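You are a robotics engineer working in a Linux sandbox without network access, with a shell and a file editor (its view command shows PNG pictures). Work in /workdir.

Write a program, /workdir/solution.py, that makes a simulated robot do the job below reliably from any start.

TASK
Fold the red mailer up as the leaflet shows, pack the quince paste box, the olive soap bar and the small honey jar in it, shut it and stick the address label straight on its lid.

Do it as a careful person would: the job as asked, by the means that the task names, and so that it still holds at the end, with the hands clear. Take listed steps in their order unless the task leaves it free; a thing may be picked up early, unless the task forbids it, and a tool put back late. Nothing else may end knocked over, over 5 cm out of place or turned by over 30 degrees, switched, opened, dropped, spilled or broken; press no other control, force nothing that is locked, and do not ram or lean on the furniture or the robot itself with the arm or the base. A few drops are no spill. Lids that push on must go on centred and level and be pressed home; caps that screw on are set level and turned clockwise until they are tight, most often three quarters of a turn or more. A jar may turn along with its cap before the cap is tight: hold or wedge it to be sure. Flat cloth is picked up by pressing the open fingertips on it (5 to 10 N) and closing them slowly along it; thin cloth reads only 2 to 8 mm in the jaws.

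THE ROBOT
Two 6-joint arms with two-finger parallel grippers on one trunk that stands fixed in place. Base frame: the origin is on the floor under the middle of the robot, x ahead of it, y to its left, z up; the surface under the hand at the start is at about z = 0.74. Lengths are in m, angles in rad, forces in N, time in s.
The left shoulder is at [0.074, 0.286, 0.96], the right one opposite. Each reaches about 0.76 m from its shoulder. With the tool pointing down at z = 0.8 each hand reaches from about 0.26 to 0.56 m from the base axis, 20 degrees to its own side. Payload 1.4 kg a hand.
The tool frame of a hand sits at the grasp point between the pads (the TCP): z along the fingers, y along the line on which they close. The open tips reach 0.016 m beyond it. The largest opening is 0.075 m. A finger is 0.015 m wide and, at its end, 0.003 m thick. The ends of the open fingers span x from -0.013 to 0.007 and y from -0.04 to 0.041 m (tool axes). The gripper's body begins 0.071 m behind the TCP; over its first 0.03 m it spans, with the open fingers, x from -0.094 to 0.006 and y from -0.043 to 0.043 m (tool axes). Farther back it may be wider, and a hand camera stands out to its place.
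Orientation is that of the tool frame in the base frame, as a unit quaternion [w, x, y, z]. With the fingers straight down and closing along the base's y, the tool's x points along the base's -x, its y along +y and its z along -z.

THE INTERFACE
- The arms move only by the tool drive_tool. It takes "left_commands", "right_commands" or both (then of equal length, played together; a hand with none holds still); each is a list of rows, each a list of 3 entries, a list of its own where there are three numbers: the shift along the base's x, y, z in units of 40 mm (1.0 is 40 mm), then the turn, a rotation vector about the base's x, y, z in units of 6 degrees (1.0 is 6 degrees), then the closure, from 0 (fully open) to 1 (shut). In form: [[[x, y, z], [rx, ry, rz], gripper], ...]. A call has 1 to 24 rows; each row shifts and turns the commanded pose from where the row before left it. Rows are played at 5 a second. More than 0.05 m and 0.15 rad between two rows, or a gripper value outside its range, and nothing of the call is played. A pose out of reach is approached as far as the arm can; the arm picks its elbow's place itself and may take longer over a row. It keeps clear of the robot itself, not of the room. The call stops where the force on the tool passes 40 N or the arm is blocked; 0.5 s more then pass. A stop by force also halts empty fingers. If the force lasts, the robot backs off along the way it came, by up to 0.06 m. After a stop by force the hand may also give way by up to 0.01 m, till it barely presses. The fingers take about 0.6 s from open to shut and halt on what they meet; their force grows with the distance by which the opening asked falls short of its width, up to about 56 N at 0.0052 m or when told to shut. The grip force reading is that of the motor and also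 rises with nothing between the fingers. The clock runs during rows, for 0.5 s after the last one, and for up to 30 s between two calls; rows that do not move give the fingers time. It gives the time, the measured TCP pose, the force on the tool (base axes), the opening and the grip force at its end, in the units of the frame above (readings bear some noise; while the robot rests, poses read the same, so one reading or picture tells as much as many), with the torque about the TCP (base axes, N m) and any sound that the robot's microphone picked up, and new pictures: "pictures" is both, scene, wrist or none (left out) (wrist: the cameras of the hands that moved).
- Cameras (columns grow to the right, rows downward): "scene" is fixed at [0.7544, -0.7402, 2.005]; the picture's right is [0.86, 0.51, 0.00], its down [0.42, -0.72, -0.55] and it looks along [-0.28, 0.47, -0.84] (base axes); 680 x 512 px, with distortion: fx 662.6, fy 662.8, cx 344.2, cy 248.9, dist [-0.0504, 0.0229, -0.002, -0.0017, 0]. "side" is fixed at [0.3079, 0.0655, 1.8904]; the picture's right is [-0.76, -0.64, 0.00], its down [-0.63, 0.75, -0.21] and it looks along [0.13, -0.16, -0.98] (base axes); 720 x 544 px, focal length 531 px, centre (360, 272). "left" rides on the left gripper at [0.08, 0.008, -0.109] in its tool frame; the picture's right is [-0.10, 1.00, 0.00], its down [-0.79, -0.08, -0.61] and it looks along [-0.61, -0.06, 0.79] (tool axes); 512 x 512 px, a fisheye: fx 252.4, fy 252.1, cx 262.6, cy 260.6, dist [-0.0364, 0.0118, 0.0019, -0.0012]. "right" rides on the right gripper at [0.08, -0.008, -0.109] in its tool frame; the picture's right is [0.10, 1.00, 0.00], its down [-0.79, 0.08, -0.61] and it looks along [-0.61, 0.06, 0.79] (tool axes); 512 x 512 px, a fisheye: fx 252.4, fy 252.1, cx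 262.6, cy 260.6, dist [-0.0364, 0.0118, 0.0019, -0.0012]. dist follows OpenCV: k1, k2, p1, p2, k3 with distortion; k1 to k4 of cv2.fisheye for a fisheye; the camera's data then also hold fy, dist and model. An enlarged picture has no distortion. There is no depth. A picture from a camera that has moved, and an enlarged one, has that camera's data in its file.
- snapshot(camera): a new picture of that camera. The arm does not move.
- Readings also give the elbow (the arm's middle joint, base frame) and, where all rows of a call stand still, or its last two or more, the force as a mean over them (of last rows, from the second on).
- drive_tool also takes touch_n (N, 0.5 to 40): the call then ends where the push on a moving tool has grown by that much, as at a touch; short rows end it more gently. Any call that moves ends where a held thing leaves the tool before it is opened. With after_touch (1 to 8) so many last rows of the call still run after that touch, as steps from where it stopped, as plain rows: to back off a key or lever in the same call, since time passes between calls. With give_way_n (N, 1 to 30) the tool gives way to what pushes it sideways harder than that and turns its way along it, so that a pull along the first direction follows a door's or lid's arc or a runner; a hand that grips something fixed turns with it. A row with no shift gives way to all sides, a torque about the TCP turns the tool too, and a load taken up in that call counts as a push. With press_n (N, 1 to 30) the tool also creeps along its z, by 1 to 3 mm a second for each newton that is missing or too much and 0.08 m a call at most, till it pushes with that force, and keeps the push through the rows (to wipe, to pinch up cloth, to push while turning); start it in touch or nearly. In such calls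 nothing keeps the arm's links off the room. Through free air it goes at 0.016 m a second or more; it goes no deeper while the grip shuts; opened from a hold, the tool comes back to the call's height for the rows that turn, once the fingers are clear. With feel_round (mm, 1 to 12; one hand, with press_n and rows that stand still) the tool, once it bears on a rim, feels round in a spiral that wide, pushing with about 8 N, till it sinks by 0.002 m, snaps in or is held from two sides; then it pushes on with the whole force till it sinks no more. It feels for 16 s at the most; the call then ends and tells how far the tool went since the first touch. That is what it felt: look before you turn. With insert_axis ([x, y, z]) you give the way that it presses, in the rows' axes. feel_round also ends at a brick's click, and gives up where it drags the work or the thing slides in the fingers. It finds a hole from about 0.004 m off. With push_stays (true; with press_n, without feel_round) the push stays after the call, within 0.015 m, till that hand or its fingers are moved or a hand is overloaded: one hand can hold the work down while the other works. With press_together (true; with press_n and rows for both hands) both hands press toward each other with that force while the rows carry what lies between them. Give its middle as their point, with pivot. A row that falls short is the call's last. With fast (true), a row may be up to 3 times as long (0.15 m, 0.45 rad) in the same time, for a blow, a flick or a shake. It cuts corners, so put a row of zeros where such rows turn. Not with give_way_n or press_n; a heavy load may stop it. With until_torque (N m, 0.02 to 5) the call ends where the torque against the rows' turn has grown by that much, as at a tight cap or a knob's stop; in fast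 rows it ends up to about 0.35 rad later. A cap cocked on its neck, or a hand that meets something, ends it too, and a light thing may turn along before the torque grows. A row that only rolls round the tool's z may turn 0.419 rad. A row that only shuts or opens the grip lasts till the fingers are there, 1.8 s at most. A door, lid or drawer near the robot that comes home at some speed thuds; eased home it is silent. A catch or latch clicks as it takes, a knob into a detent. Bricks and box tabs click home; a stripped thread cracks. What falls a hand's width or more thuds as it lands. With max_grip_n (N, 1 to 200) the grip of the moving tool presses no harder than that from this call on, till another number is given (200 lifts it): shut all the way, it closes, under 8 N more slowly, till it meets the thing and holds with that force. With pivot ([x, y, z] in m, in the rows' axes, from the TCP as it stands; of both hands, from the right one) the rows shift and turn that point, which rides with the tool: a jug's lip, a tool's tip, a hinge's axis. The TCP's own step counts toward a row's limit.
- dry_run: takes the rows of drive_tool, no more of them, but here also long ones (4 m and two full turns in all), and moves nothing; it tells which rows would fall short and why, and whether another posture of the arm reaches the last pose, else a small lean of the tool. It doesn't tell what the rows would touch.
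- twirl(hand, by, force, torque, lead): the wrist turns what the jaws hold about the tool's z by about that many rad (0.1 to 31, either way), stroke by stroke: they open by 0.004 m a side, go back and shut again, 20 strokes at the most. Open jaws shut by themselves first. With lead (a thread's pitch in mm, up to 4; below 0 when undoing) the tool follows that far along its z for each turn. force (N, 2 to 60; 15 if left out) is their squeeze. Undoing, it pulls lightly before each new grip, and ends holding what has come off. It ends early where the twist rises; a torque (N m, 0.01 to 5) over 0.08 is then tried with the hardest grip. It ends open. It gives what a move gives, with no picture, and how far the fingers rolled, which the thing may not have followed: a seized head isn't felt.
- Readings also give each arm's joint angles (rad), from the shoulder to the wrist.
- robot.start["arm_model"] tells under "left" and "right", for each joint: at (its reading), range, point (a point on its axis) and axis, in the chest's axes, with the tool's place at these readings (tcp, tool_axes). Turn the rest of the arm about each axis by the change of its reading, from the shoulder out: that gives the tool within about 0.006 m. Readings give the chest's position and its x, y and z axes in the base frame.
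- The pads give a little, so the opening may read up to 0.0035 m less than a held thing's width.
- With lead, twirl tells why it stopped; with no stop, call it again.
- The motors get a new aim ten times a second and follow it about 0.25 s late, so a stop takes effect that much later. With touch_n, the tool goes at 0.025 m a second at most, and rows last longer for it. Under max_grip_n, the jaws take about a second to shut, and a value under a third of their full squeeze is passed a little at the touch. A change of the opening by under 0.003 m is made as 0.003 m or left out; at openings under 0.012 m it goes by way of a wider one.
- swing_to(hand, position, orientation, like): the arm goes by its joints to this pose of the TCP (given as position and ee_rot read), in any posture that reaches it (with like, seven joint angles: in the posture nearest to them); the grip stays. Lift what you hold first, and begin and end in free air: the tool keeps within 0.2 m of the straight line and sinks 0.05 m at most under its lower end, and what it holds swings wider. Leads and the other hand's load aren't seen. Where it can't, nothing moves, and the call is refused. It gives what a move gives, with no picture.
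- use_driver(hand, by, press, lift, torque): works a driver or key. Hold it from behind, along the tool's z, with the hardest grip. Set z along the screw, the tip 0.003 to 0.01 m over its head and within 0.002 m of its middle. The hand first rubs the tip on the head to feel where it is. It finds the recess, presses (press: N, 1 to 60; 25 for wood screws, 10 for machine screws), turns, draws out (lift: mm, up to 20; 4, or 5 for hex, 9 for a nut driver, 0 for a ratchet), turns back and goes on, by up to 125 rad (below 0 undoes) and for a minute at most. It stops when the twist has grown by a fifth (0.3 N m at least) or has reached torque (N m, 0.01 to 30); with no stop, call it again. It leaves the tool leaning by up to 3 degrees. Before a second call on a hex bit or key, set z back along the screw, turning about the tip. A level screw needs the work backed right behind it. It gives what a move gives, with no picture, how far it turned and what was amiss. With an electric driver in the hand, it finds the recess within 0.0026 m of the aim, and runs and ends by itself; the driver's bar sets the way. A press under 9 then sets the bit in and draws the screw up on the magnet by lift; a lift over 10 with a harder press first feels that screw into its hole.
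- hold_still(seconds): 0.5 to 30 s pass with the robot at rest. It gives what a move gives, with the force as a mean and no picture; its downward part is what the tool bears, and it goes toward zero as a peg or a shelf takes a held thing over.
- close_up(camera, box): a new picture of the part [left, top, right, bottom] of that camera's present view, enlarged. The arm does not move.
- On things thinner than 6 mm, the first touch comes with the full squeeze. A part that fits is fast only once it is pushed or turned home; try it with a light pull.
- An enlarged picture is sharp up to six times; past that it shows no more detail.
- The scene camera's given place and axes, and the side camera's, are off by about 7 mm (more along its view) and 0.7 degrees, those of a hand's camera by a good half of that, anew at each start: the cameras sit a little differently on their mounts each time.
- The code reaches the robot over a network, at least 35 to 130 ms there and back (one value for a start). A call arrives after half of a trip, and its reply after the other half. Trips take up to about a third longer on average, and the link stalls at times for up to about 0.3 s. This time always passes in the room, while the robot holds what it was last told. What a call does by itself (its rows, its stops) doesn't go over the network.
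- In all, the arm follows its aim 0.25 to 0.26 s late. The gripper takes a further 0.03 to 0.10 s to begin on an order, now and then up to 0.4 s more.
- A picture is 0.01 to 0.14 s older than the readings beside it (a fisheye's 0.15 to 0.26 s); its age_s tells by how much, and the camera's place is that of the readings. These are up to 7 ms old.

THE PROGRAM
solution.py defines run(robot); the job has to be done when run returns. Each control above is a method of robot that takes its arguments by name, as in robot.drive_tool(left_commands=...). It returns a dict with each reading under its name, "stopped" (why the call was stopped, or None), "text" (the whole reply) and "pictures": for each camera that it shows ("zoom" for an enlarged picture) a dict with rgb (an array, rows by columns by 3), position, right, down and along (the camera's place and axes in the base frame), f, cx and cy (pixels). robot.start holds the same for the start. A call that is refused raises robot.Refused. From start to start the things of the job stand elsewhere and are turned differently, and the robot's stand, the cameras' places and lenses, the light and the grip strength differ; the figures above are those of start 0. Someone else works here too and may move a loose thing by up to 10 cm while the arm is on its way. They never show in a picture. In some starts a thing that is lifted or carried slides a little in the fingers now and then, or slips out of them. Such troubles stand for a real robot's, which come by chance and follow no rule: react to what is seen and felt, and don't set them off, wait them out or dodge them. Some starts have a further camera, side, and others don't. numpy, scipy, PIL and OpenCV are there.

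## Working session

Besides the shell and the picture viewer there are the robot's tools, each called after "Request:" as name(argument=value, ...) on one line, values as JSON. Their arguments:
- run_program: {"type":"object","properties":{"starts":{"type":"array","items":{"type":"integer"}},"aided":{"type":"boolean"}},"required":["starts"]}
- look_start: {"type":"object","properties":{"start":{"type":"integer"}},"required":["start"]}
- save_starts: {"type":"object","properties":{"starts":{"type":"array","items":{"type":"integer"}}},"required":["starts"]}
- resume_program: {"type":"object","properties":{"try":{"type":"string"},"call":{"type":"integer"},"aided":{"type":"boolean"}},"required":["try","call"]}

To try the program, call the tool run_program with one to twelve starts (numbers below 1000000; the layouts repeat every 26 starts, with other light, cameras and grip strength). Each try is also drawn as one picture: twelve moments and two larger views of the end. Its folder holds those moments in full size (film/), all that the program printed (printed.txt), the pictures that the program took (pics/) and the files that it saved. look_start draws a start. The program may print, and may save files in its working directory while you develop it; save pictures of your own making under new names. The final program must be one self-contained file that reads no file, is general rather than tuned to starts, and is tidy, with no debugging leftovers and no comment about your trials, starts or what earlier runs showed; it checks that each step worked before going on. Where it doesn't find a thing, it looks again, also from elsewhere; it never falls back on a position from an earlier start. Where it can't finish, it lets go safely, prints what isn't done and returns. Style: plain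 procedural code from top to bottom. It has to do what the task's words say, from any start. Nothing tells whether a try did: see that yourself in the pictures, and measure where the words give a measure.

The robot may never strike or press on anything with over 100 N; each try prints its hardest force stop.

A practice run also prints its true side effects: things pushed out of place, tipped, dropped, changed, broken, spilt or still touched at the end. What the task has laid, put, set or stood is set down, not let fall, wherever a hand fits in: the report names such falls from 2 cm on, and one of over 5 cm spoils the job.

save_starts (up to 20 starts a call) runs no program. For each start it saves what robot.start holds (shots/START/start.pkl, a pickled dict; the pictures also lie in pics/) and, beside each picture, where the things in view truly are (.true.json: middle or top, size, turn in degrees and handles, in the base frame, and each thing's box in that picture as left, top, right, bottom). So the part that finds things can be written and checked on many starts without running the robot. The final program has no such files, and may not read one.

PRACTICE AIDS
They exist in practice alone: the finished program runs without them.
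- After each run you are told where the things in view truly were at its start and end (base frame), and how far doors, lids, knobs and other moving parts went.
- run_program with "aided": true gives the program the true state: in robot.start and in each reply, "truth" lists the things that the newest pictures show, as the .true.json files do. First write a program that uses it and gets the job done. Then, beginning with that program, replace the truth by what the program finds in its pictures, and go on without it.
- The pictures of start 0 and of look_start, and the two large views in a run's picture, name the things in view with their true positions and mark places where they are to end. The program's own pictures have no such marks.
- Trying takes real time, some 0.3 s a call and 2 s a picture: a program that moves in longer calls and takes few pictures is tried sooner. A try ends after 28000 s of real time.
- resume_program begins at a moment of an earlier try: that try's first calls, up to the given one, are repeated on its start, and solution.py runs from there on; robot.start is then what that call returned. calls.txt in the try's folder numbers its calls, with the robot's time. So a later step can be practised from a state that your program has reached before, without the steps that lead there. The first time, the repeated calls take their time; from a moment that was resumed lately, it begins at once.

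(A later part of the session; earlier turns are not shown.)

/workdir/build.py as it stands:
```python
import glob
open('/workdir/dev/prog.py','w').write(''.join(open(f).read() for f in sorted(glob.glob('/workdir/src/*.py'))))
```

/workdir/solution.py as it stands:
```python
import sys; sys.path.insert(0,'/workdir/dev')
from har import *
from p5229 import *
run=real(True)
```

```bash
cd /workdir; cat runs/133_start5229/out.txt | cut -c1-120 | tail -5; python3 dev/lg.py 133_start5229 38 56 lid,tk,box | grep -v "^[0-9]* [a-z_]* *$" | cut -c1-150; cat src/g_label.py
```

```text
33  n452 0.92 e(3 -0 0.1)  [388 18 -90] F=91 lid=59 lw=88 rw=88 tk=48
end [388 18 -90] F=9 lid=59.2 tk=48.2
61 lower_lid/shut_lid n596 0.83 e(-0 -0 -0.0) lid-10 [389 19 -91] F=89 lid=91 tk=88
[389 19 -91] F=89 LO=90 LT=95 LI=85 RO=90 RT=94 RI=86 lid=91 lw=89 rw=89
== ck z call 62 t=1450.9 real=137
38 shut_lid l(-1 -61 133)e(-1 -4 -2)w48 r(1 72 57)e(-2 -2 -2)w0 lid=59 tk=48 box=387 18 -90
39 shut_lid l(1 -57 108)e(1 -4 0)w48 lid=64 tk=66
40 shut_lid l(0 -54 90)e(1 -3 1)w45 r(2 67 56)e(-1 -4 -3)w0 lid=71 tk=76 box=389 18 -90
41 shut_lid l(1 -48 81)e(1 -1 1)w43 lid=76 tk=85 box=389 18 -91
42 shut_lid l(1 -45 98)e(1 -2 -2)w42 lid=69 tk=87
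43 shut_lid l(1 -40 117)e(1 -4 -2)w42 lid=60 tk=89
44 shut_lid l(0 -33 124)e(-0 -4 -3)w39 r(-0 66 57)e(-2 -5 -2)w0 lid=55 tk=99
45 shut_lid l(0 -32 119)e(-0 -5 -3)w39 lid=57 tk=104
46 shut_lid l(0 -35 111)e(-1 -4 -2)w36 lid=60 tk=108 box=390 18 -91
47 shut_lid l(1 -39 98)e(-2 -3 -1)w36 lid=67 tk=107
48 shut_lid l(1 -38 88)e(-2 0 1)w37 lid=72 tk=110
49 shut_lid l(1 -38 81)e(-3 2 4)w37 lid=76 tk=113
50 shut_lid l(0 -55 91)e(-0 0 -1)w52 r(3 82 60)e(-0 -0 1)w0 tk=101 box=389 18 -91
51 shut_lid l(0 -63 78)e(-2 -0 -3)w58 r(3 91 96)e(-1 -2 -2)w0 lid=84 tk=95 box=389 19 -91
52 shut_lid l(-3 -70 63)e(-5 -2 -4)w70 r(2 91 97)e(-1 -2 -1)w0 lid=91 tk=88
54 shut_lid l(3 -62 140)e(0 5 1)w70 r(93 98 135)e(-0 -2 -3)w0 


# ---------------------------------------------------------------- the label
# The right hand takes it by its near end; flip tells on which side of the fingers the camera is then.

LID_TOP, NIP, LAYING_PITCH = 66, 27, 32
LABEL_AS_SEEN = 87, 61.5  # white spreads a little in a picture


def on_label(middle, yaw, flip, pitch, along=-NIP, up=0.0, opening=0.0, back=0.0):
    """The jaws over and under a level label, so many mm along it and up from its middle."""
    R = down(yaw, 90 - pitch) @ about(Z, 90 * flip)
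    return way_point(middle + (vec(*along * heading(yaw), up) - back * R[:, 2]) * MM, R, closure(opening), 0 * Z)


def choose_label_grip(place):
    """The flip and the pitch with which the label is best reached."""
    options = []
    for flip in -1, 1:
        for pitch in range(15, 71, 5):
            points = [on_label(top_of(LABEL, place), place[2], flip, pitch, *step) for step in ((-NIP, 0, 0, 35), (), (-15, 80))]
            room = min(margin('right', point['p'], point['R']) for point in points)
            if room > 1:
                options.append((2 * min(room, 10) - abs(pitch - 30) - 3 * flip, flip, pitch))
    if not options:
        raise Trouble('the label cannot be reached')
    return max(options)[1:]


def labelling_place(flip):
    return vec(0.435, S['stages']['shut'][1], -88 if flip < 0 else -52)


def lies_for_label(flip):
    off = S['mailer'][:3] - labelling_place(flip)
    return np.linalg.norm(off[:2]) < 0.022 and abs(wrap(off[2])) < 9


def beside_box(hand, s, z, push=0.0):
    return way_point(at_side(hand, s, 0, z), mirrored(hand, 0, 28, 33), 1, side_way(hand, (-push, 0, 0)))


def shove(place):
    """Takes the shut box between both hands and slides it to a place."""
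    both = lambda *steps: {hand: [beside_box(hand, *step) for step in steps] for hand in HANDS}
    go_to({hand: beside_box(hand, 135, 100) for hand in HANDS})
    follow(both((120, 35)))
    settle(*HANDS, within=0.002)
    follow(both((103, 35), (103, 35, 4)), speed=0.06)
    start, paths = S['mailer'][:3].copy(), {hand: [] for hand in HANDS}
    for share in np.linspace(0, 1, 9)[1:]:
        S['mailer'][:3] = start + share * vec(*(place - start)[:2], wrap(place[2] - start[2]))
        for hand in HANDS:
            paths[hand].append(beside_box(hand, 103, 35, 4))
    follow(paths, speed=0.08, rest=2)
    follow(both((103, 35), (122, 40), (135, 110)), rest=0)
    observe()


def fit_label(view, outline, starts, steps, hidden=False):
    """Fits the values of an outline to the label's white, part of which the hand may hide. None if it is not there."""
    layer = likeness(view, LABEL, outline(starts[0]).mean(0))
    layer[hidden & (view['hand'] > 0) & (layer < 0)] = 0
    values, worth = max((climb(lambda values: cover(view, [outline(values)], layer), start, steps) for start in starts),
                        key=lambda result: result[1])
    if worth < 0.55 * cover(view, [outline(values)], np.ones_like(layer)):
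        return None
    blue = cv2.morphologyEx(view['rgb'][..., 2], cv2.MORPH_CLOSE, np.ones((5, 5)))

    def contrast(values):
        corners = outline(values)
        pixels = project(view, np.linspace(corners, np.roll(corners, -1, 0), 12)[1:-1])
        normals = np.gradient(pixels, axis=0)[..., ::-1] * (1, -1)
        normals *= np.sign(((pixels - pixels.mean((0, 1))) * normals).sum()) / np.linalg.norm(normals, axis=-1, keepdims=True)
        return (sample(blue, pixels - 1.2 * normals) - sample(blue, pixels + 1.2 * normals)).sum()

    return climb(contrast, values, steps / 2)[0]


def take_label(flip, pitch):
    """Measures the label from close by, slides the jaws level round the end that overhangs the feeder, and peels it off."""
    middle, yaw, opening = top_of(LABEL, S['things'][LABEL]), S['things'][LABEL][2], np.interp(pitch, (25, 65), (32, 50))
    at = lambda *step: on_label(middle, yaw, flip, pitch, *step)
    go_to({'right': at(-NIP, 45, opening, 35)})
    follow({'right': [at(-NIP, 15, opening, 35)]}, speed=0.08, rest=2)
    view = photograph('right')
    axes = tool_axes(middle - view['p'], Z) * MM
    off = fit_label(view, lambda off: middle + axes @ off[:3] + oblong(*LABEL_AS_SEEN) * MM @ about(Z, yaw + off[3]).T, [np.zeros(4)],
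                    vec(3, 3, 5, 3))
    if off is None or np.abs(off).max() > 20:
        raise Balked('the label has moved')
    middle, yaw = middle + axes @ off[:3], yaw + off[3]
    nip = NIP + (0, -3, 3, -6)[S['label_tries'] % 4]
    short, level, raised = (np.interp(pitch, (30, 60), span) for span in ((54, 36), (-1, 2), (6, 4)))
    follow({'right': [at(-short, level + 8, opening, 12), at(-short, level, opening)]}, speed=0.06)
    settle('right', within=0.002)
    follow({'right': [at(-nip, level, opening), at(-nip, raised, opening)]}, speed=0.04)
    settle('right', within=0.003, tries=2)
    follow({'right': [at(-nip, raised)]}, rest=4, max_grip_n=20)
    S.update(carried=LABEL, taken=(at(-nip, raised), flip), label_tries=S['label_tries'] + 1)
    follow({'right': [at(3 - nip, 20), at(13 - nip, 40), at(13 - nip, 90)]}, speed=0.04, carrying=True)


def over_lid(x, y, z, opening=42, roll=0.0):
    return way_point(spot(x, y, LID_TOP + z), held(0, 25, roll), closure(opening), 0 * Z, corner(25))


def look_at_lid():
    go_to({'left': gaze(spot(0, 15, LID_TOP), held(50, 20, -10), 0.24)}, rest=2)
    return photograph('left')


def label_offset(yaw):
    """How the label lies in the fingers: along and across (mm) and turned, from where it should. None if it is not there."""
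    tilt = about(Z, yaw) @ about(Y, LAYING_PITCH + 6)
    outline = lambda off: tip('right') + (oblong(85, 60) @ about(Z, off[2]).T + vec(NIP + off[0], off[1], 0)) * MM @ tilt.T
    return fit_label(look_at_lid(), outline, [vec(0, 0, turned) for turned in (0, -25, 25)], vec(4, 4, 6), True)


def lay_label(flip):
    """Lowers the label on the lid, far end first; the left hand pins it while the right draws out from under it."""
    off, yaw = np.zeros(3), S['mailer'][2] + 90
    pin = lambda x, y, z: over_lid(x, y, z, 0, -27 if flip > 0 else -3)

    def at(*step):
        middle = spot(0, 0, LID_TOP) - about(Z, yaw - off[2]) @ vec(*off[:2], 0) * MM
        return on_label(middle, yaw - off[2], flip, LAYING_PITCH, *step)

    go_to({'right': at(-17, 100)}, carrying=True)
    for _ in range(3):
        follow({'right': [at(-17, 60)]}, carrying=True)
        settle('right')
        before, off = off, label_offset(yaw - off[2])
        if off is None:
            S['carried'] = None
            raise Balked('the label is not in the fingers')
        if np.abs(off - before).max() < 2.5:
            break
    go_to({'left': pin(-110, 70, 90)})
    for step in (-17, 52), (-17, 42), (-23, 25), (-28, 10), (-28, 5):
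        follow({'right': [at(*step)]}, speed=0.04)
        if step[1] > 50:
            settle('right')
    S['things'].pop(LABEL, None)
    follow({'left': [pin(0, 20, 40), pin(0, 20, 20)]})
    settle('left', within=0.002)
    follow({'left': touch_down(spot(0, 20, LID_TOP), 8, corner(25))[1:]}, rest=3)
    follow({'right': [at(-28, 8, 8)]}, rest=2, max_grip_n=200)
    S['carried'] = None
    follow({'right': [at(-50, 10, 8), at(-60, 30, 8), at(-62, 70, 8)]}, speed=0.04, rest=0)
    follow({'left': [pin(0, 20, 0), pin(0, 20, 25)]}, rest=0)
    stow('right')


def press_label():
    """Dabs the label down all over with the open fingertips, and sees how far off the middle and how askew it sticks."""
    for x, y in (0, 10), (0, -10), (-19, -12), (-19, 12), (19, 12), (19, -12):
        follow({'left': [over_lid(x, y, 15)]}, rest=0)
        follow({'left': touch_down(spot(x, y, LID_TOP), 12, corner(25))[2:]}, rest=3)
        follow({'left': [over_lid(x, y, 0), over_lid(x, y, 15)]}, rest=0)
    follow({'left': [over_lid(0, 0, 80)]}, rest=0)
    observe({'lid': 90})
    outline = lambda off: spot(off[0], off[1], LID_TOP) + oblong(85, 60) * MM @ about(Z, S['mailer'][2] + 90 + off[2]).T
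    S['stuck'] = fit_label(look_at_lid(), outline, [vec(0, 0, turned) for turned in (0, -25, 25)], vec(4, 4, 6), True)
    stow('left')


def put_label_on():
    if LABEL in S['things'] and not S['carried']:
        flip, pitch = choose_label_grip(find(LABEL))
        stow('right')
        if not lies_for_label(flip):
            return shove(labelling_place(flip))
        take_label(flip, pitch)
    if S['carried']:
        lay_label(S['taken'][1])
    else:
        go_to({'left': over_lid(0, 0, 80)})
    press_label()
```

```bash
cd /workdir; python3 build.py; cp dev/prog.py solution.py; cp dev/prog.py dev/prog_134.py; python3 -m pyflakes solution.py 2>&1 | head; python3 -c "import ast;ast.parse(open('solution.py').read())"; wc -l solution.py
```

```text
python3.13: No module named pyflakes
2231 solution.py
```

Request:
run_program(starts=[5241,5242,5243,5244,5245,5247,5248,5251,5252,5256,5257,5258])

```text
start 5241: the program ran to its end; ended at 1599 s after 972 calls; force stops 0; side effects: none; picture: runs/134_start5241/film.png
truly, at the start (base frame, m): red mailer middle [0.404, 0.01, 0.741], turned 118.0 degrees; quince paste box middle [0.309, 0.451, 0.749], turned -111.0 degrees; red mailer inside top [0.4, 0.008, 0.743], turned 118.0 degrees; olive soap bar middle [0.422, 0.314, 0.749], turned 2.0 degrees; small honey jar middle [0.341, -0.347, 0.759], turned 15.0 degrees; address label middle [0.441, -0.369, 0.815], turned -98.0 degrees; red mailer right outer wall middle [0.343, 0.125, 0.741], turned to 0.0 degrees (shut 90.0, open 0.0); red mailer right wall top middle [0.327, 0.156, 0.741], turned to 0.0 degrees (shut 90.0, open 0.0); red mailer right back ear middle [0.266, 0.075, 0.741], turned to 0.0 degrees (shut 90.0,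 open 0.0); red mailer right inner wall middle [0.311, 0.186, 0.741], turned to 0.0 degrees (shut 90.0, open 0.0); red mailer right front ear middle [0.428, 0.161, 0.741], turned to -0.0 degrees (shut 90.0, open 0.0); red mailer back wall middle [0.321, -0.034, 0.741], turned to -0.0 degrees (shut 90.0, open 0.0); red mailer right lid wing middle [0.188, 0.021, 0.741], turned to 0.0 degrees (shut 90.0, open 0.0); red mailer lid middle [0.24, -0.076, 0.741], turned to -0.0 degrees (shut 90.0, open 0.0); red mailer front wall middle [0.486, 0.053, 0.741], turned to 0.0 degrees (shut 90.0, open 0.0); red mailer left lid wing middle [0.291, -0.174, 0.741], turned to 0.0 degrees (shut 90.0, open 0.0)
truly, at the end (base frame, m): red mailer middle [0.425, 0.014, 0.741], turned -88.0 degrees; quince paste box middle [0.428, 0.058, 0.752], turned -178.0 degrees; red mailer inside top [0.429, 0.014, 0.743], turned -88.0 degrees; olive soap bar middle [0.408, -0.013, 0.752], turned -88.0 degrees; small honey jar middle [0.46, -0.025, 0.762], turned 56.0 degrees; address label middle [0.428, 0.011, 0.804], turned -88.0 degrees; label feeder middle [0.481, -0.374, 0.777], turned -98.0 degrees; red mailer left wall top middle [0.422, 0.109, 0.804], turned to 94.0 degrees (shut 90.0, open 0.0); red mailer left front ear middle [0.387, 0.108, 0.772], turned to 89.8 degrees (shut 90.0, open 0.0); red mailer left outer wall middle [0.422, 0.113, 0.773], turned to 89.6 degrees (shut 90.0, open 0.0); red mailer left lid wing middle [0.423, 0.102, 0.779], turned to 89.0 degrees (shut 90.0, open 0.0); red mailer left inner wall middle [0.422, 0.105, 0.773], turned to 85.3 degrees (shut 90.0, open 0.0); red mailer right wall top middle [0.429, -0.081, 0.804], turned to 93.4 degrees (shut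 90.0, open 0.0); red mailer left back ear middle [0.455, 0.11, 0.771], turned to 89.6 degrees (shut 90.0, open 0.0); red mailer right front ear middle [0.394, -0.082, 0.772], turned to 89.6 degrees (shut 90.0, open 0.0); red mailer right outer wall middle [0.429, -0.084, 0.773], turned to 89.6 degrees (shut 90.0, open 0.0)
truly, parts that move: red mailer right outer wall turns from 90 (shut) to 0 (open) degrees: 0 at the start, -0.1 to 90.4 on the way, 89.6 at the end; red mailer right wall top turns from 90 (shut) to 0 (open) degrees: 0 at the start, -0.5 to 99.4 on the way, 93.4 at the end; red mailer right back ear turns from 90 (shut) to 0 (open) degrees: 0 at the start, -78.9 to 149.1 on the way, 89.6 at the end; red mailer right inner wall turns from 90 (shut) to 0 (open) degrees: 0 at the start, 0 to 109.7 on the way, 85.9 at the end; red mailer right front ear turns from 90 (shut) to 0 (open) degrees: -0 at the start, -74.7 to 163.5 on the way, 89.6 at the end; red mailer back wall turns from 90 (shut) to 0 (open) degrees: -0 at the start, -0.1 to 161.4 on the way, 90.7 at the end; red mailer right lid wing turns from 90 (shut) to 0 (open) degrees: 0 at the start, -0.4 to 129.8 on the way, 89 at the end; red mailer lid turns from 90 (shut) to 0 (open) degrees: -0 at the start, -20.4 to 91.5 on the way, 91.5 at the end
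The mailer is folded, packed, shut and labelled.

start 5242: the program ran to its end; ended at 1573 s after 961 calls; force stops 0; side effects: none; picture: runs/134_start5242/film.png
truly, at the start (base frame, m): red mailer middle [0.391, -0.014, 0.741], turned 126.0 degrees; quince paste box middle [0.28, 0.32, 0.749], turned 17.0 degrees; red mailer inside top [0.388, -0.017, 0.743], turned 126.0 degrees; olive soap bar middle [0.461, 0.299, 0.749], turned 142.0 degrees; small honey jar middle [0.593, -0.346, 0.759], turned -55.0 degrees; address label middle [0.352, -0.498, 0.815], turned -105.0 degrees; label feeder middle [0.391, -0.508, 0.777], turned -105.0 degrees; red mailer right wall top middle [0.295, 0.12, 0.741], turned to 0.0 degrees (shut 90.0, open 0.0); red mailer right outer wall middle [0.315, 0.092, 0.741], turned to 0.0 degrees (shut 90.0, open 0.0); red mailer right back ear middle [0.245, 0.032, 0.741], turned to 0.0 degrees (shut 90.0, open 0.0); red mailer right inner wall middle [0.275, 0.148, 0.741], turned to 0.0 degrees (shut 90.0, open 0.0); red mailer right front ear middle [0.394, 0.139, 0.741], turned to -0.0 degrees (shut 90.0, open 0.0); red mailer right lid wing middle [0.176, -0.032, 0.741], turned to 0.0 degrees (shut 90.0, open 0.0); red mailer back wall middle [0.315, -0.068, 0.741], turned to -0.0 degrees (shut 90.0, open 0.0); red mailer lid middle [0.241, -0.121, 0.741], turned to -0.0 degrees (shut 90.0, open 0.0); red mailer front wall middle [0.466, 0.04, 0.741], turned to 0.0 degrees (shut 90.0, open 0.0)
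truly, at the end (base frame, m): red mailer middle [0.431, 0.007, 0.741], turned -58.0 degrees; quince paste box middle [0.409, 0.044, 0.752], turned 31.0 degrees; red mailer inside top [0.434, 0.009, 0.743], turned -58.0 degrees; olive soap bar middle [0.43, -0.025, 0.752], turned 121.0 degrees; small honey jar middle [0.482, -0.01, 0.762], turned -17.0 degrees; address label middle [0.434, 0.004, 0.804], turned -58.0 degrees; red mailer left wall top middle [0.381, 0.088, 0.804], turned to 94.0 degrees (shut 90.0, open 0.0); red mailer left back ear middle [0.41, 0.105, 0.771], turned to 89.6 degrees (shut 90.0, open 0.0); label feeder middle [0.391, -0.508, 0.777], turned -105.0 degrees; red mailer left outer wall middle [0.379, 0.09, 0.773], turned to 89.6 degrees (shut 90.0, open 0.0); red mailer left lid wing middle [0.386, 0.081, 0.779], turned to 89.0 degrees (shut 90.0, open 0.0); red mailer left inner wall middle [0.383, 0.084, 0.773], turned to 85.3 degrees (shut 90.0, open 0.0); red mailer left front ear middle [0.352, 0.07, 0.772], turned to 89.7 degrees (shut 90.0, open 0.0); red mailer right wall top middle [0.481, -0.074, 0.804], turned to 93.1 degrees (shut 90.0, open 0.0); red mailer right outer wall middle [0.483, -0.077, 0.773], turned to 89.6 degrees (shut 90.0, open 0.0); red mailer right lid wing middle [0.477, -0.067, 0.779], turned to 89.0 degrees (shut 90.0, open 0.0)
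truly, parts that move: red mailer right wall top turns from 90 (shut) to 0 (open) degrees: 0 at the start, 0 to 99.3 on the way, 93.1 at the end; red mailer right outer wall turns from 90 (shut) to 0 (open) degrees: 0 at the start, -0.1 to 90.4 on the way, 89.6 at the end; red mailer right back ear turns from 90 (shut) to 0 (open) degrees: 0 at the start, -77.7 to 158.8 on the way, 89.6 at the end; red mailer right inner wall turns from 90 (shut) to 0 (open) degrees: 0 at the start, 0 to 109.7 on the way, 86.2 at the end; red mailer right front ear turns from 90 (shut) to 0 (open) degrees: -0 at the start, -67.2 to 160.4 on the way, 89.5 at the end; red mailer right lid wing turns from 90 (shut) to 0 (open) degrees: 0 at the start, -0.4 to 130 on the way, 89 at the end; red mailer back wall turns from 90 (shut) to 0 (open) degrees: -0 at the start, -0.1 to 160.9 on the way, 90.7 at the end; red mailer lid turns from 90 (shut) to 0 (open) degrees: -0 at the start, -20.6 to 91.5 on the way, 91.5 at the end
The mailer is folded, packed, shut and labelled.

start 5243: the program ran to its end; ended at 1612 s after 980 calls; force stops 0; side effects: none; picture: runs/134_start5243/film.png
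truly, at the start (base frame, m): red mailer middle [0.415, 0.037, 0.741], turned -175.0 degrees; quince paste box middle [0.274, 0.394, 0.749], turned 60.0 degrees; red mailer inside top [0.416, 0.033, 0.743], turned -175.0 degrees; olive soap bar middle [0.406, 0.245, 0.749], turned 100.0 degrees; small honey jar middle [0.236, -0.146, 0.759], turned 23.0 degrees; address label middle [0.552, -0.362, 0.815], turned -90.0 degrees; red mailer right back ear middle [0.302, -0.065, 0.741], turned to 0.0 degrees (shut 90.0, open 0.0); red mailer right front ear middle [0.285, 0.117, 0.741], turned to -0.0 degrees (shut 90.0, open 0.0); red mailer right lid wing middle [0.322, -0.157, 0.741], turned to 0.0 degrees (shut 90.0, open 0.0); red mailer right wall top middle [0.251, 0.022, 0.741], turned to 0.0 degrees (shut 90.0, open 0.0); red mailer right inner wall middle [0.217, 0.019, 0.741], turned to 0.0 degrees (shut 90.0, open 0.0); red mailer right outer wall middle [0.286, 0.025, 0.741], turned to 0.0 degrees (shut 90.0, open 0.0); red mailer front wall middle [0.407, 0.13, 0.741], turned to 0.0 degrees (shut 90.0, open 0.0); red mailer back wall middle [0.424, -0.056, 0.741], turned to -0.0 degrees (shut 90.0, open 0.0); red mailer lid middle [0.432, -0.147, 0.741], turned to -0.0 degrees (shut 90.0, open 0.0); red mailer tuck flap middle [0.44, -0.234, 0.741], turned to -0.0 degrees (shut 90.0, open 0.0)
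truly, at the end (base frame, m): red mailer middle [0.433, 0.018, 0.741], turned -89.0 degrees; quince paste box middle [0.436, 0.062, 0.752], turned -3.0 degrees; red mailer inside top [0.437, 0.018, 0.743], turned -89.0 degrees; small honey jar middle [0.469, -0.024, 0.762], turned -66.0 degrees; address label middle [0.436, 0.014, 0.804], turned -89.0 degrees; red mailer left wall top middle [0.432, 0.113, 0.804], turned to 94.2 degrees (shut 90.0, open 0.0); red mailer left front ear middle [0.398, 0.112, 0.772], turned to 89.6 degrees (shut 90.0, open 0.0); red mailer left outer wall middle [0.432, 0.116, 0.773], turned to 89.6 degrees (shut 90.0, open 0.0); red mailer left lid wing middle [0.433, 0.105, 0.779], turned to 89.0 degrees (shut 90.0, open 0.0); red mailer left inner wall middle [0.432, 0.109, 0.773], turned to 85.1 degrees (shut 90.0, open 0.0); red mailer right wall top middle [0.435, -0.078, 0.804], turned to 93.9 degrees (shut 90.0, open 0.0); red mailer left back ear middle [0.466, 0.113, 0.771], turned to 89.6 degrees (shut 90.0, open 0.0); red mailer right front ear middle [0.401, -0.078, 0.772], turned to 89.5 degrees (shut 90.0, open 0.0); red mailer right outer wall middle [0.435, -0.081, 0.773], turned to 89.6 degrees (shut 90.0, open 0.0); red mailer right inner wall middle [0.435, -0.074, 0.773], turned to 85.4 degrees (shut 90.0, open 0.0); red mailer right lid wing middle [0.435, -0.07, 0.779], turned to 89.0 degrees (shut 90.0, open 0.0)
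truly, parts that move: red mailer right back ear turns from 90 (shut) to 0 (open) degrees: 0 at the start, -78.1 to 149.1 on the way, 89.6 at the end; red mailer right front ear turns from 90 (shut) to 0 (open) degrees: -0 at the start, -61.5 to 157.6 on the way, 89.5 at the end; red mailer right lid wing turns from 90 (shut) to 0 (open) degrees: 0 at the start, 0 to 130.8 on the way, 89 at the end; red mailer right wall top turns from 90 (shut) to 0 (open) degrees: 0 at the start, -0.2 to 98.7 on the way, 93.9 at the end; red mailer right inner wall turns from 90 (shut) to 0 (open) degrees: 0 at the start, -0.1 to 109.8 on the way, 85.4 at the end; red mailer right outer wall turns from 90 (shut) to 0 (open) degrees: 0 at the start, -0.4 to 90.4 on the way, 89.6 at the end; red mailer front wall turns from 90 (shut) to 0 (open) degrees: 0 at the start, 0 to 158.1 on the way, 89.4 at the end; red mailer back wall turns from 90 (shut) to 0 (open) degrees: -0 at the start, -0.1 to 161 on the way, 90.7 at the end
The mailer is folded, packed, shut and labelled.

start 5244: the program ran to its end; ended at 1614 s after 988 calls; force stops 0; side effects: none; picture: runs/134_start5244/film.png
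truly, at the start (base frame, m): red mailer middle [0.453, 0.078, 0.741], turned -123.0 degrees; quince paste box middle [0.529, 0.359, 0.749], turned 42.0 degrees; red mailer inside top [0.457, 0.076, 0.743], turned -123.0 degrees; olive soap bar middle [0.343, 0.304, 0.749], turned -103.0 degrees; small honey jar middle [0.343, -0.227, 0.759], turned -114.0 degrees; address label middle [0.64, -0.295, 0.815], turned -54.0 degrees; red mailer front wall middle [0.376, 0.129, 0.741], turned to 0.0 degrees (shut 90.0, open 0.0); red mailer left front ear middle [0.443, 0.231, 0.741], turned to -0.0 degrees (shut 90.0, open 0.0); red mailer right front ear middle [0.309, 0.026, 0.741], turned to -0.0 degrees (shut 90.0, open 0.0); red mailer left outer wall middle [0.524, 0.187, 0.741], turned to 0.0 degrees (shut 90.0, open 0.0); red mailer right inner wall middle [0.344, -0.089, 0.741], turned to 0.0 degrees (shut 90.0, open 0.0); red mailer left wall top middle [0.543, 0.216, 0.741], turned to 0.0 degrees (shut 90.0, open 0.0); red mailer right wall top middle [0.363, -0.06, 0.741], turned to 0.0 degrees (shut 90.0, open 0.0); red mailer right outer wall middle [0.382, -0.031, 0.741], turned to 0.0 degrees (shut 90.0, open 0.0); red mailer left inner wall middle [0.562, 0.245, 0.741], turned to 0.0 degrees (shut 90.0, open 0.0); red mailer back wall middle [0.531, 0.027, 0.741], turned to -0.0 degrees (shut 90.0, open 0.0)
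truly, at the end (base frame, m): red mailer middle [0.427, 0.009, 0.741], turned -59.0 degrees; quince paste box middle [0.407, 0.05, 0.752], turned 32.0 degrees; red mailer inside top [0.43, 0.012, 0.743], turned -59.0 degrees; olive soap bar middle [0.421, -0.019, 0.752], turned -59.0 degrees; small honey jar middle [0.475, -0.009, 0.762], turned -96.0 degrees; address label middle [0.427, 0.006, 0.804], turned -58.0 degrees; red mailer left wall top middle [0.378, 0.091, 0.804], turned to 94.0 degrees (shut 90.0, open 0.0); red mailer left back ear middle [0.407, 0.108, 0.771], turned to 89.6 degrees (shut 90.0, open 0.0); red mailer left outer wall middle [0.376, 0.094, 0.773], turned to 89.6 degrees (shut 90.0, open 0.0); red mailer left lid wing middle [0.382, 0.085, 0.779], turned to 89.0 degrees (shut 90.0, open 0.0); red mailer left inner wall middle [0.38, 0.088, 0.773], turned to 85.3 degrees (shut 90.0, open 0.0); red mailer left front ear middle [0.349, 0.073, 0.772], turned to 89.5 degrees (shut 90.0, open 0.0); red mailer right front ear middle [0.447, -0.09, 0.772], turned to 89.5 degrees (shut 90.0, open 0.0); red mailer right wall top middle [0.476, -0.072, 0.804], turned to 91.8 degrees (shut 90.0, open 0.0); red mailer right outer wall middle [0.478, -0.075, 0.773], turned to 89.6 degrees (shut 90.0, open 0.0); red mailer right lid wing middle [0.473, -0.065, 0.779], turned to 89.0 degrees (shut 90.0, open 0.0)
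truly, parts that move: red mailer front wall turns from 90 (shut) to 0 (open) degrees: 0 at the start, 0 to 160.6 on the way, 89.4 at the end; red mailer left front ear turns from 90 (shut) to 0 (open) degrees: -0 at the start, -76.9 to 163.5 on the way, 89.5 at the end; red mailer right front ear turns from 90 (shut) to 0 (open) degrees: -0 at the start, -76.9 to 158.6 on the way, 89.5 at the end; red mailer left outer wall turns from 90 (shut) to 0 (open) degrees: 0 at the start, 0 to 90.4 on the way, 89.6 at the end; red mailer right inner wall turns from 90 (shut) to 0 (open) degrees: 0 at the start, 0 to 109.5 on the way, 87.6 at the end; red mailer left wall top turns from 90 (shut) to 0 (open) degrees: 0 at the start, -0.6 to 99.1 on the way, 94 at the end; red mailer right wall top turns from 90 (shut) to 0 (open) degrees: 0 at the start, 0 to 99.6 on the way, 91.8 at the end; red mailer right outer wall turns from 90 (shut) to 0 (open) degrees: 0 at the start, -0.1 to 90.4 on the way, 89.6 at the end
The mailer is folded, packed, shut and labelled.

start 5245: the program ran to its end; ended at 1454 s after 848 calls; force stops 0; side effects: none; picture: runs/134_start5245/film.png
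truly, at the start (base frame, m): red mailer middle [0.406, 0.058, 0.741], turned -99.0 degrees; quince paste box middle [0.624, 0.351, 0.749], turned 177.0 degrees; red mailer inside top [0.41, 0.057, 0.743], turned -99.0 degrees; olive soap bar middle [0.473, 0.417, 0.749], turned -176.0 degrees; small honey jar middle [0.384, -0.399, 0.759], turned -126.0 degrees; address label middle [0.669, -0.369, 0.815], turned -63.0 degrees; red mailer right inner wall middle [0.373, -0.139, 0.741], turned to 0.0 degrees (shut 90.0, open 0.0); red mailer right wall top middle [0.379, -0.105, 0.741], turned to 0.0 degrees (shut 90.0, open 0.0); red mailer right front ear middle [0.295, -0.048, 0.741], turned to -0.0 degrees (shut 90.0, open 0.0); red mailer right outer wall middle [0.384, -0.07, 0.741], turned to 0.0 degrees (shut 90.0, open 0.0); red mailer left front ear middle [0.335, 0.194, 0.741], turned to -0.0 degrees (shut 90.0, open 0.0); red mailer left outer wall middle [0.427, 0.186, 0.741], turned to 0.0 degrees (shut 90.0, open 0.0); red mailer left wall top middle [0.432, 0.221, 0.741], turned to 0.0 degrees (shut 90.0, open 0.0); red mailer left inner wall middle [0.438, 0.254, 0.741], turned to 0.0 degrees (shut 90.0, open 0.0); red mailer front wall middle [0.314, 0.073, 0.741], turned to 0.0 degrees (shut 90.0, open 0.0); red mailer right back ear middle [0.476, -0.078, 0.741], turned to 0.0 degrees (shut 90.0, open 0.0)
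truly, at the end (base frame, m): red mailer middle [0.435, 0.013, 0.741], turned -58.0 degrees; quince paste box middle [0.415, 0.05, 0.752], turned -148.0 degrees; red mailer inside top [0.439, 0.015, 0.743], turned -58.0 degrees; small honey jar middle [0.486, -0.008, 0.762], turned -81.0 degrees; address label middle [0.439, 0.011, 0.805], turned -56.0 degrees; red mailer left wall top middle [0.386, 0.094, 0.804], turned to 94.1 degrees (shut 90.0, open 0.0); red mailer left back ear middle [0.414, 0.111, 0.771], turned to 89.6 degrees (shut 90.0, open 0.0); red mailer left outer wall middle [0.384, 0.097, 0.773], turned to 89.6 degrees (shut 90.0, open 0.0); red mailer left lid wing middle [0.39, 0.087, 0.779], turned to 89.0 degrees (shut 90.0, open 0.0); red mailer left inner wall middle [0.388, 0.09, 0.773], turned to 85.2 degrees (shut 90.0, open 0.0); red mailer left front ear middle [0.356, 0.076, 0.772], turned to 89.8 degrees (shut 90.0, open 0.0); red mailer right front ear middle [0.456, -0.086, 0.772], turned to 89.5 degrees (shut 90.0, open 0.0); red mailer right wall top middle [0.485, -0.068, 0.805], turned to 87.9 degrees (shut 90.0, open 0.0); red mailer right outer wall middle [0.487, -0.071, 0.773], turned to 89.6 degrees (shut 90.0, open 0.0); red mailer right lid wing middle [0.482, -0.061, 0.779], turned to 89.1 degrees (shut 90.0, open 0.0); red mailer right inner wall middle [0.483, -0.065, 0.774], turned to 91.4 degrees (shut 90.0, open 0.0)
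truly, parts that move: red mailer right inner wall turns from 90 (shut) to 0 (open) degrees: 0 at the start, -0.1 to 109.2 on the way, 91.4 at the end; red mailer right wall top turns from 90 (shut) to 0 (open) degrees: 0 at the start, -0.6 to 99.5 on the way, 87.9 at the end; red mailer right front ear turns from 90 (shut) to 0 (open) degrees: -0 at the start, -76 to 161.4 on the way, 89.5 at the end; red mailer right outer wall turns from 90 (shut) to 0 (open) degrees: 0 at the start, -0.1 to 90.4 on the way, 89.6 at the end; red mailer left front ear turns from 90 (shut) to 0 (open) degrees: -0 at the start, -76.9 to 169 on the way, 89.8 at the end; red mailer left outer wall turns from 90 (shut) to 0 (open) degrees: 0 at the start, -0.1 to 90.5 on the way, 89.6 at the end; red mailer left wall top turns from 90 (shut) to 0 (open) degrees: 0 at the start, -0.2 to 99.3 on the way, 94.1 at the end; red mailer left inner wall turns from 90 (shut) to 0 (open) degrees: 0 at the start, 0 to 103.1 on the way, 85.2 at the end
The mailer is folded, packed, shut and labelled.

start 5247: the program ran to its end; ended at 1668 s after 1028 calls; force stops 0; side effects: none; picture: runs/134_start5247/film.png
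truly, at the start (base frame, m): red mailer middle [0.416, -0.025, 0.741], turned -87.0 degrees; quince paste box middle [0.412, 0.32, 0.749], turned -41.0 degrees; red mailer inside top [0.42, -0.025, 0.743], turned -87.0 degrees; olive soap bar middle [0.59, 0.289, 0.749], turned -151.0 degrees; small honey jar middle [0.656, -0.328, 0.759], turned 67.0 degrees; address label middle [0.513, -0.482, 0.815], turned -71.0 degrees; red mailer left front ear middle [0.319, 0.093, 0.741], turned to -0.0 degrees (shut 90.0, open 0.0); red mailer left outer wall middle [0.41, 0.105, 0.741], turned to 0.0 degrees (shut 90.0, open 0.0); red mailer left wall top middle [0.408, 0.14, 0.741], turned to 0.0 degrees (shut 90.0, open 0.0); red mailer left inner wall middle [0.407, 0.174, 0.741], turned to 0.0 degrees (shut 90.0, open 0.0); red mailer front wall middle [0.323, -0.029, 0.741], turned to 0.0 degrees (shut 90.0, open 0.0); red mailer left back ear middle [0.502, 0.102, 0.741], turned to 0.0 degrees (shut 90.0, open 0.0); label feeder middle [0.551, -0.469, 0.777], turned -71.0 degrees; red mailer back wall middle [0.509, -0.02, 0.741], turned to -0.0 degrees (shut 90.0, open 0.0); red mailer right front ear middle [0.33, -0.151, 0.741], turned to -0.0 degrees (shut 90.0, open 0.0); red mailer right outer wall middle [0.422, -0.155, 0.741], turned to 0.0 degrees (shut 90.0, open 0.0)
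truly, at the end (base frame, m): red mailer middle [0.431, 0.014, 0.741], turned -58.0 degrees; red mailer inside top [0.435, 0.016, 0.743], turned -58.0 degrees; olive soap bar middle [0.428, -0.015, 0.752], turned 122.0 degrees; small honey jar middle [0.482, -0.004, 0.762], turned 86.0 degrees; address label middle [0.429, 0.01, 0.804], turned -58.0 degrees; red mailer left wall top middle [0.381, 0.095, 0.804], turned to 94.1 degrees (shut 90.0, open 0.0); red mailer left back ear middle [0.41, 0.112, 0.771], turned to 89.6 degrees (shut 90.0, open 0.0); red mailer left outer wall middle [0.379, 0.098, 0.773], turned to 89.6 degrees (shut 90.0, open 0.0); red mailer left lid wing middle [0.386, 0.089, 0.779], turned to 89.0 degrees (shut 90.0, open 0.0); red mailer left inner wall middle [0.383, 0.092, 0.773], turned to 85.2 degrees (shut 90.0, open 0.0); red mailer left front ear middle [0.352, 0.077, 0.772], turned to 89.6 degrees (shut 90.0, open 0.0); red mailer right front ear middle [0.452, -0.085, 0.772], turned to 89.5 degrees (shut 90.0, open 0.0); red mailer right wall top middle [0.481, -0.067, 0.805], turned to 90.1 degrees (shut 90.0, open 0.0); label feeder middle [0.551, -0.469, 0.777], turned -71.0 degrees; red mailer right outer wall middle [0.483, -0.07, 0.773], turned to 89.6 degrees (shut 90.0, open 0.0); red mailer right lid wing middle [0.478, -0.06, 0.779], turned to 89.0 degrees (shut 90.0, open 0.0)
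truly, parts that move: red mailer left front ear turns from 90 (shut) to 0 (open) degrees: -0 at the start, -69.3 to 164.2 on the way, 89.6 at the end; red mailer left outer wall turns from 90 (shut) to 0 (open) degrees: 0 at the start, -0.6 to 90.4 on the way, 89.6 at the end; red mailer left wall top turns from 90 (shut) to 0 (open) degrees: 0 at the start, -0.8 to 99.6 on the way, 94.1 at the end; red mailer left inner wall turns from 90 (shut) to 0 (open) degrees: 0 at the start, -0.7 to 105.2 on the way, 85.2 at the end; red mailer front wall turns from 90 (shut) to 0 (open) degrees: 0 at the start, 0 to 158.2 on the way, 89.4 at the end; red mailer left back ear turns from 90 (shut) to 0 (open) degrees: 0 at the start, -77.2 to 148.4 on the way, 89.6 at the end; red mailer back wall turns from 90 (shut) to 0 (open) degrees: -0 at the start, -0.1 to 160.8 on the way, 90.9 at the end; red mailer right front ear turns from 90 (shut) to 0 (open) degrees: -0 at the start, -62.6 to 160.6 on the way, 89.5 at the end
The mailer is folded, packed, shut and labelled.

start 5248: the program ran to its end; ended at 1518 s after 888 calls; force stops 0; side effects: none; picture: runs/134_start5248/film.png
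truly, at the start (base frame, m): red mailer middle [0.451, 0.062, 0.741], turned -69.0 degrees; quince paste box middle [0.499, 0.503, 0.749], turned 10.0 degrees; red mailer inside top [0.455, 0.064, 0.743], turned -69.0 degrees; olive soap bar middle [0.663, 0.361, 0.749], turned -19.0 degrees; small honey jar middle [0.398, -0.28, 0.759], turned 123.0 degrees; address label middle [0.685, -0.336, 0.815], turned -76.0 degrees; red mailer left inner wall middle [0.38, 0.248, 0.741], turned to 0.0 degrees (shut 90.0, open 0.0); red mailer left wall top middle [0.392, 0.216, 0.741], turned to 0.0 degrees (shut 90.0, open 0.0); red mailer left front ear middle [0.322, 0.144, 0.741], turned to -0.0 degrees (shut 90.0, open 0.0); red mailer left outer wall middle [0.405, 0.184, 0.741], turned to 0.0 degrees (shut 90.0, open 0.0); red mailer right front ear middle [0.409, -0.085, 0.741], turned to -0.0 degrees (shut 90.0, open 0.0); red mailer front wall middle [0.365, 0.029, 0.741], turned to 0.0 degrees (shut 90.0, open 0.0); red mailer left back ear middle [0.493, 0.209, 0.741], turned to 0.0 degrees (shut 90.0, open 0.0); red mailer right outer wall middle [0.498, -0.059, 0.741], turned to 0.0 degrees (shut 90.0, open 0.0); red mailer right wall top middle [0.51, -0.092, 0.741], turned to 0.0 degrees (shut 90.0, open 0.0); red mailer right inner wall middle [0.523, -0.124, 0.741], turned to 0.0 degrees (shut 90.0, open 0.0)
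truly, at the end (base frame, m): red mailer middle [0.429, 0.021, 0.741], turned -86.0 degrees; quince paste box middle [0.427, 0.064, 0.752], turned 4.0 degrees; olive soap bar middle [0.412, -0.005, 0.752], turned -86.0 degrees; small honey jar middle [0.463, -0.016, 0.762], turned 125.0 degrees; address label middle [0.425, 0.019, 0.804], turned -85.0 degrees; red mailer left wall top middle [0.422, 0.116, 0.804], turned to 94.2 degrees (shut 90.0, open 0.0); red mailer left front ear middle [0.387, 0.113, 0.772], turned to 89.5 degrees (shut 90.0, open 0.0); red mailer left outer wall middle [0.421, 0.119, 0.773], turned to 89.6 degrees (shut 90.0, open 0.0); red mailer left lid wing middle [0.423, 0.108, 0.779], turned to 89.0 degrees (shut 90.0, open 0.0); red mailer left inner wall middle [0.422, 0.112, 0.773], turned to 85.1 degrees (shut 90.0, open 0.0); red mailer left back ear middle [0.455, 0.118, 0.771], turned to 89.6 degrees (shut 90.0, open 0.0); red mailer right wall top middle [0.436, -0.074, 0.804], turned to 94.2 degrees (shut 90.0, open 0.0); red mailer right front ear middle [0.402, -0.077, 0.772], turned to 89.5 degrees (shut 90.0, open 0.0); red mailer right outer wall middle [0.436, -0.078, 0.773], turned to 89.6 degrees (shut 90.0, open 0.0); red mailer right inner wall middle [0.436, -0.07, 0.773], turned to 85.2 degrees (shut 90.0, open 0.0); red mailer right lid wing middle [0.436, -0.066, 0.779], turned to 89.0 degrees (shut 90.0, open 0.0)
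truly, parts that move: red mailer left inner wall turns from 90 (shut) to 0 (open) degrees: 0 at the start, -0.5 to 110.3 on the way, 85.1 at the end; red mailer left wall top turns from 90 (shut) to 0 (open) degrees: 0 at the start, -0.6 to 99.3 on the way, 94.2 at the end; red mailer left front ear turns from 90 (shut) to 0 (open) degrees: -0 at the start, -74.1 to 161.7 on the way, 89.5 at the end; red mailer left outer wall turns from 90 (shut) to 0 (open) degrees: 0 at the start, -0.6 to 90.4 on the way, 89.6 at the end; red mailer right front ear turns from 90 (shut) to 0 (open) degrees: -0 at the start, -67.7 to 158 on the way, 89.5 at the end; red mailer front wall turns from 90 (shut) to 0 (open) degrees: 0 at the start, 0 to 159.8 on the way, 89.4 at the end; red mailer left back ear turns from 90 (shut) to 0 (open) degrees: 0 at the start, -78.1 to 149.1 on the way, 89.6 at the end; red mailer right outer wall turns from 90 (shut) to 0 (open) degrees: 0 at the start, -0.1 to 90.4 on the way, 89.6 at the end
The mailer is folded, packed, shut and labelled.

start 5251: the program ran to its end; ended at 1460 s after 863 calls; force stops 1, the hardest at 40 N; side effects: none; picture: runs/134_start5251/film.png
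truly, at the start (base frame, m): red mailer middle [0.443, -0.09, 0.741], turned -31.0 degrees; quince paste box middle [0.362, 0.185, 0.749], turned 5.0 degrees; red mailer inside top [0.445, -0.087, 0.743], turned -31.0 degrees; olive soap bar middle [0.407, 0.322, 0.749], turned -147.0 degrees; small honey jar middle [0.311, -0.537, 0.759], turned 110.0 degrees; address label middle [0.426, -0.422, 0.815], turned -97.0 degrees; red mailer left inner wall middle [0.272, 0.012, 0.741], turned to 0.0 degrees (shut 90.0, open 0.0); red mailer left wall top middle [0.301, -0.005, 0.741], turned to 0.0 degrees (shut 90.0, open 0.0); red mailer front wall middle [0.395, -0.17, 0.741], turned to 0.0 degrees (shut 90.0, open 0.0); red mailer left outer wall middle [0.331, -0.023, 0.741], turned to 0.0 degrees (shut 90.0, open 0.0); red mailer left front ear middle [0.29, -0.106, 0.741], turned to -0.0 degrees (shut 90.0, open 0.0); red mailer left back ear middle [0.385, 0.051, 0.741], turned to 0.0 degrees (shut 90.0, open 0.0); red mailer right front ear middle [0.5, -0.232, 0.741], turned to -0.0 degrees (shut 90.0, open 0.0); label feeder middle [0.466, -0.426, 0.777], turned -97.0 degrees; red mailer left lid wing middle [0.444, 0.126, 0.741], turned to 0.0 degrees (shut 90.0, open 0.0); red mailer back wall middle [0.491, -0.01, 0.741], turned to -0.0 degrees (shut 90.0, open 0.0)
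truly, at the end (base frame, m): red mailer middle [0.436, 0.017, 0.741], turned -54.0 degrees; red mailer inside top [0.439, 0.019, 0.743], turned -54.0 degrees; small honey jar middle [0.489, 0.006, 0.762], turned -155.0 degrees; address label middle [0.433, 0.014, 0.804], turned -53.0 degrees; label feeder middle [0.466, -0.426, 0.777], turned -97.0 degrees; red mailer left wall top middle [0.38, 0.094, 0.804], turned to 94.1 degrees (shut 90.0, open 0.0); red mailer left back ear middle [0.407, 0.113, 0.771], turned to 89.6 degrees (shut 90.0, open 0.0); red mailer left outer wall middle [0.378, 0.096, 0.773], turned to 89.6 degrees (shut 90.0, open 0.0); red mailer left lid wing middle [0.385, 0.088, 0.779], turned to 89.0 degrees (shut 90.0, open 0.0); red mailer left inner wall middle [0.382, 0.091, 0.773], turned to 85.2 degrees (shut 90.0, open 0.0); red mailer left front ear middle [0.352, 0.074, 0.772], turned to 89.8 degrees (shut 90.0, open 0.0); red mailer right wall top middle [0.492, -0.06, 0.804], turned to 93.2 degrees (shut 90.0, open 0.0); red mailer front wall middle [0.386, -0.02, 0.773], turned to 89.4 degrees (shut 90.0, open 0.0); red mailer right outer wall middle [0.494, -0.063, 0.773], turned to 89.6 degrees (shut 90.0, open 0.0); red mailer right lid wing middle [0.488, -0.054, 0.779], turned to 89.0 degrees (shut 90.0, open 0.0); red mailer tuck flap middle [0.388, -0.018, 0.772], turned to 88.1 degrees (shut 90.0, open 0.0)
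truly, parts that move: red mailer left inner wall turns from 90 (shut) to 0 (open) degrees: 0 at the start, 0 to 109.4 on the way, 85.2 at the end; red mailer left wall top turns from 90 (shut) to 0 (open) degrees: 0 at the start, -3.6 to 99.3 on the way, 94.1 at the end; red mailer front wall turns from 90 (shut) to 0 (open) degrees: 0 at the start, 0 to 159.8 on the way, 89.4 at the end; red mailer left outer wall turns from 90 (shut) to 0 (open) degrees: 0 at the start, -0.7 to 90.4 on the way, 89.6 at the end; red mailer left front ear turns from 90 (shut) to 0 (open) degrees: -0 at the start, -74.4 to 169.2 on the way, 89.8 at the end; red mailer left back ear turns from 90 (shut) to 0 (open) degrees: 0 at the start, -78.2 to 149.1 on the way, 89.6 at the end; red mailer right front ear turns from 90 (shut) to 0 (open) degrees: -0 at the start, -68.1 to 155.1 on the way, 89.5 at the end; red mailer left lid wing turns from 90 (shut) to 0 (open) degrees: 0 at the start, -1.5 to 131 on the way, 89 at the end
The mailer is folded, packed, shut and labelled.

start 5252: the program ran to its end; ended at 1544 s after 943 calls; force stops 0; side effects: none; picture: runs/134_start5252/film.png
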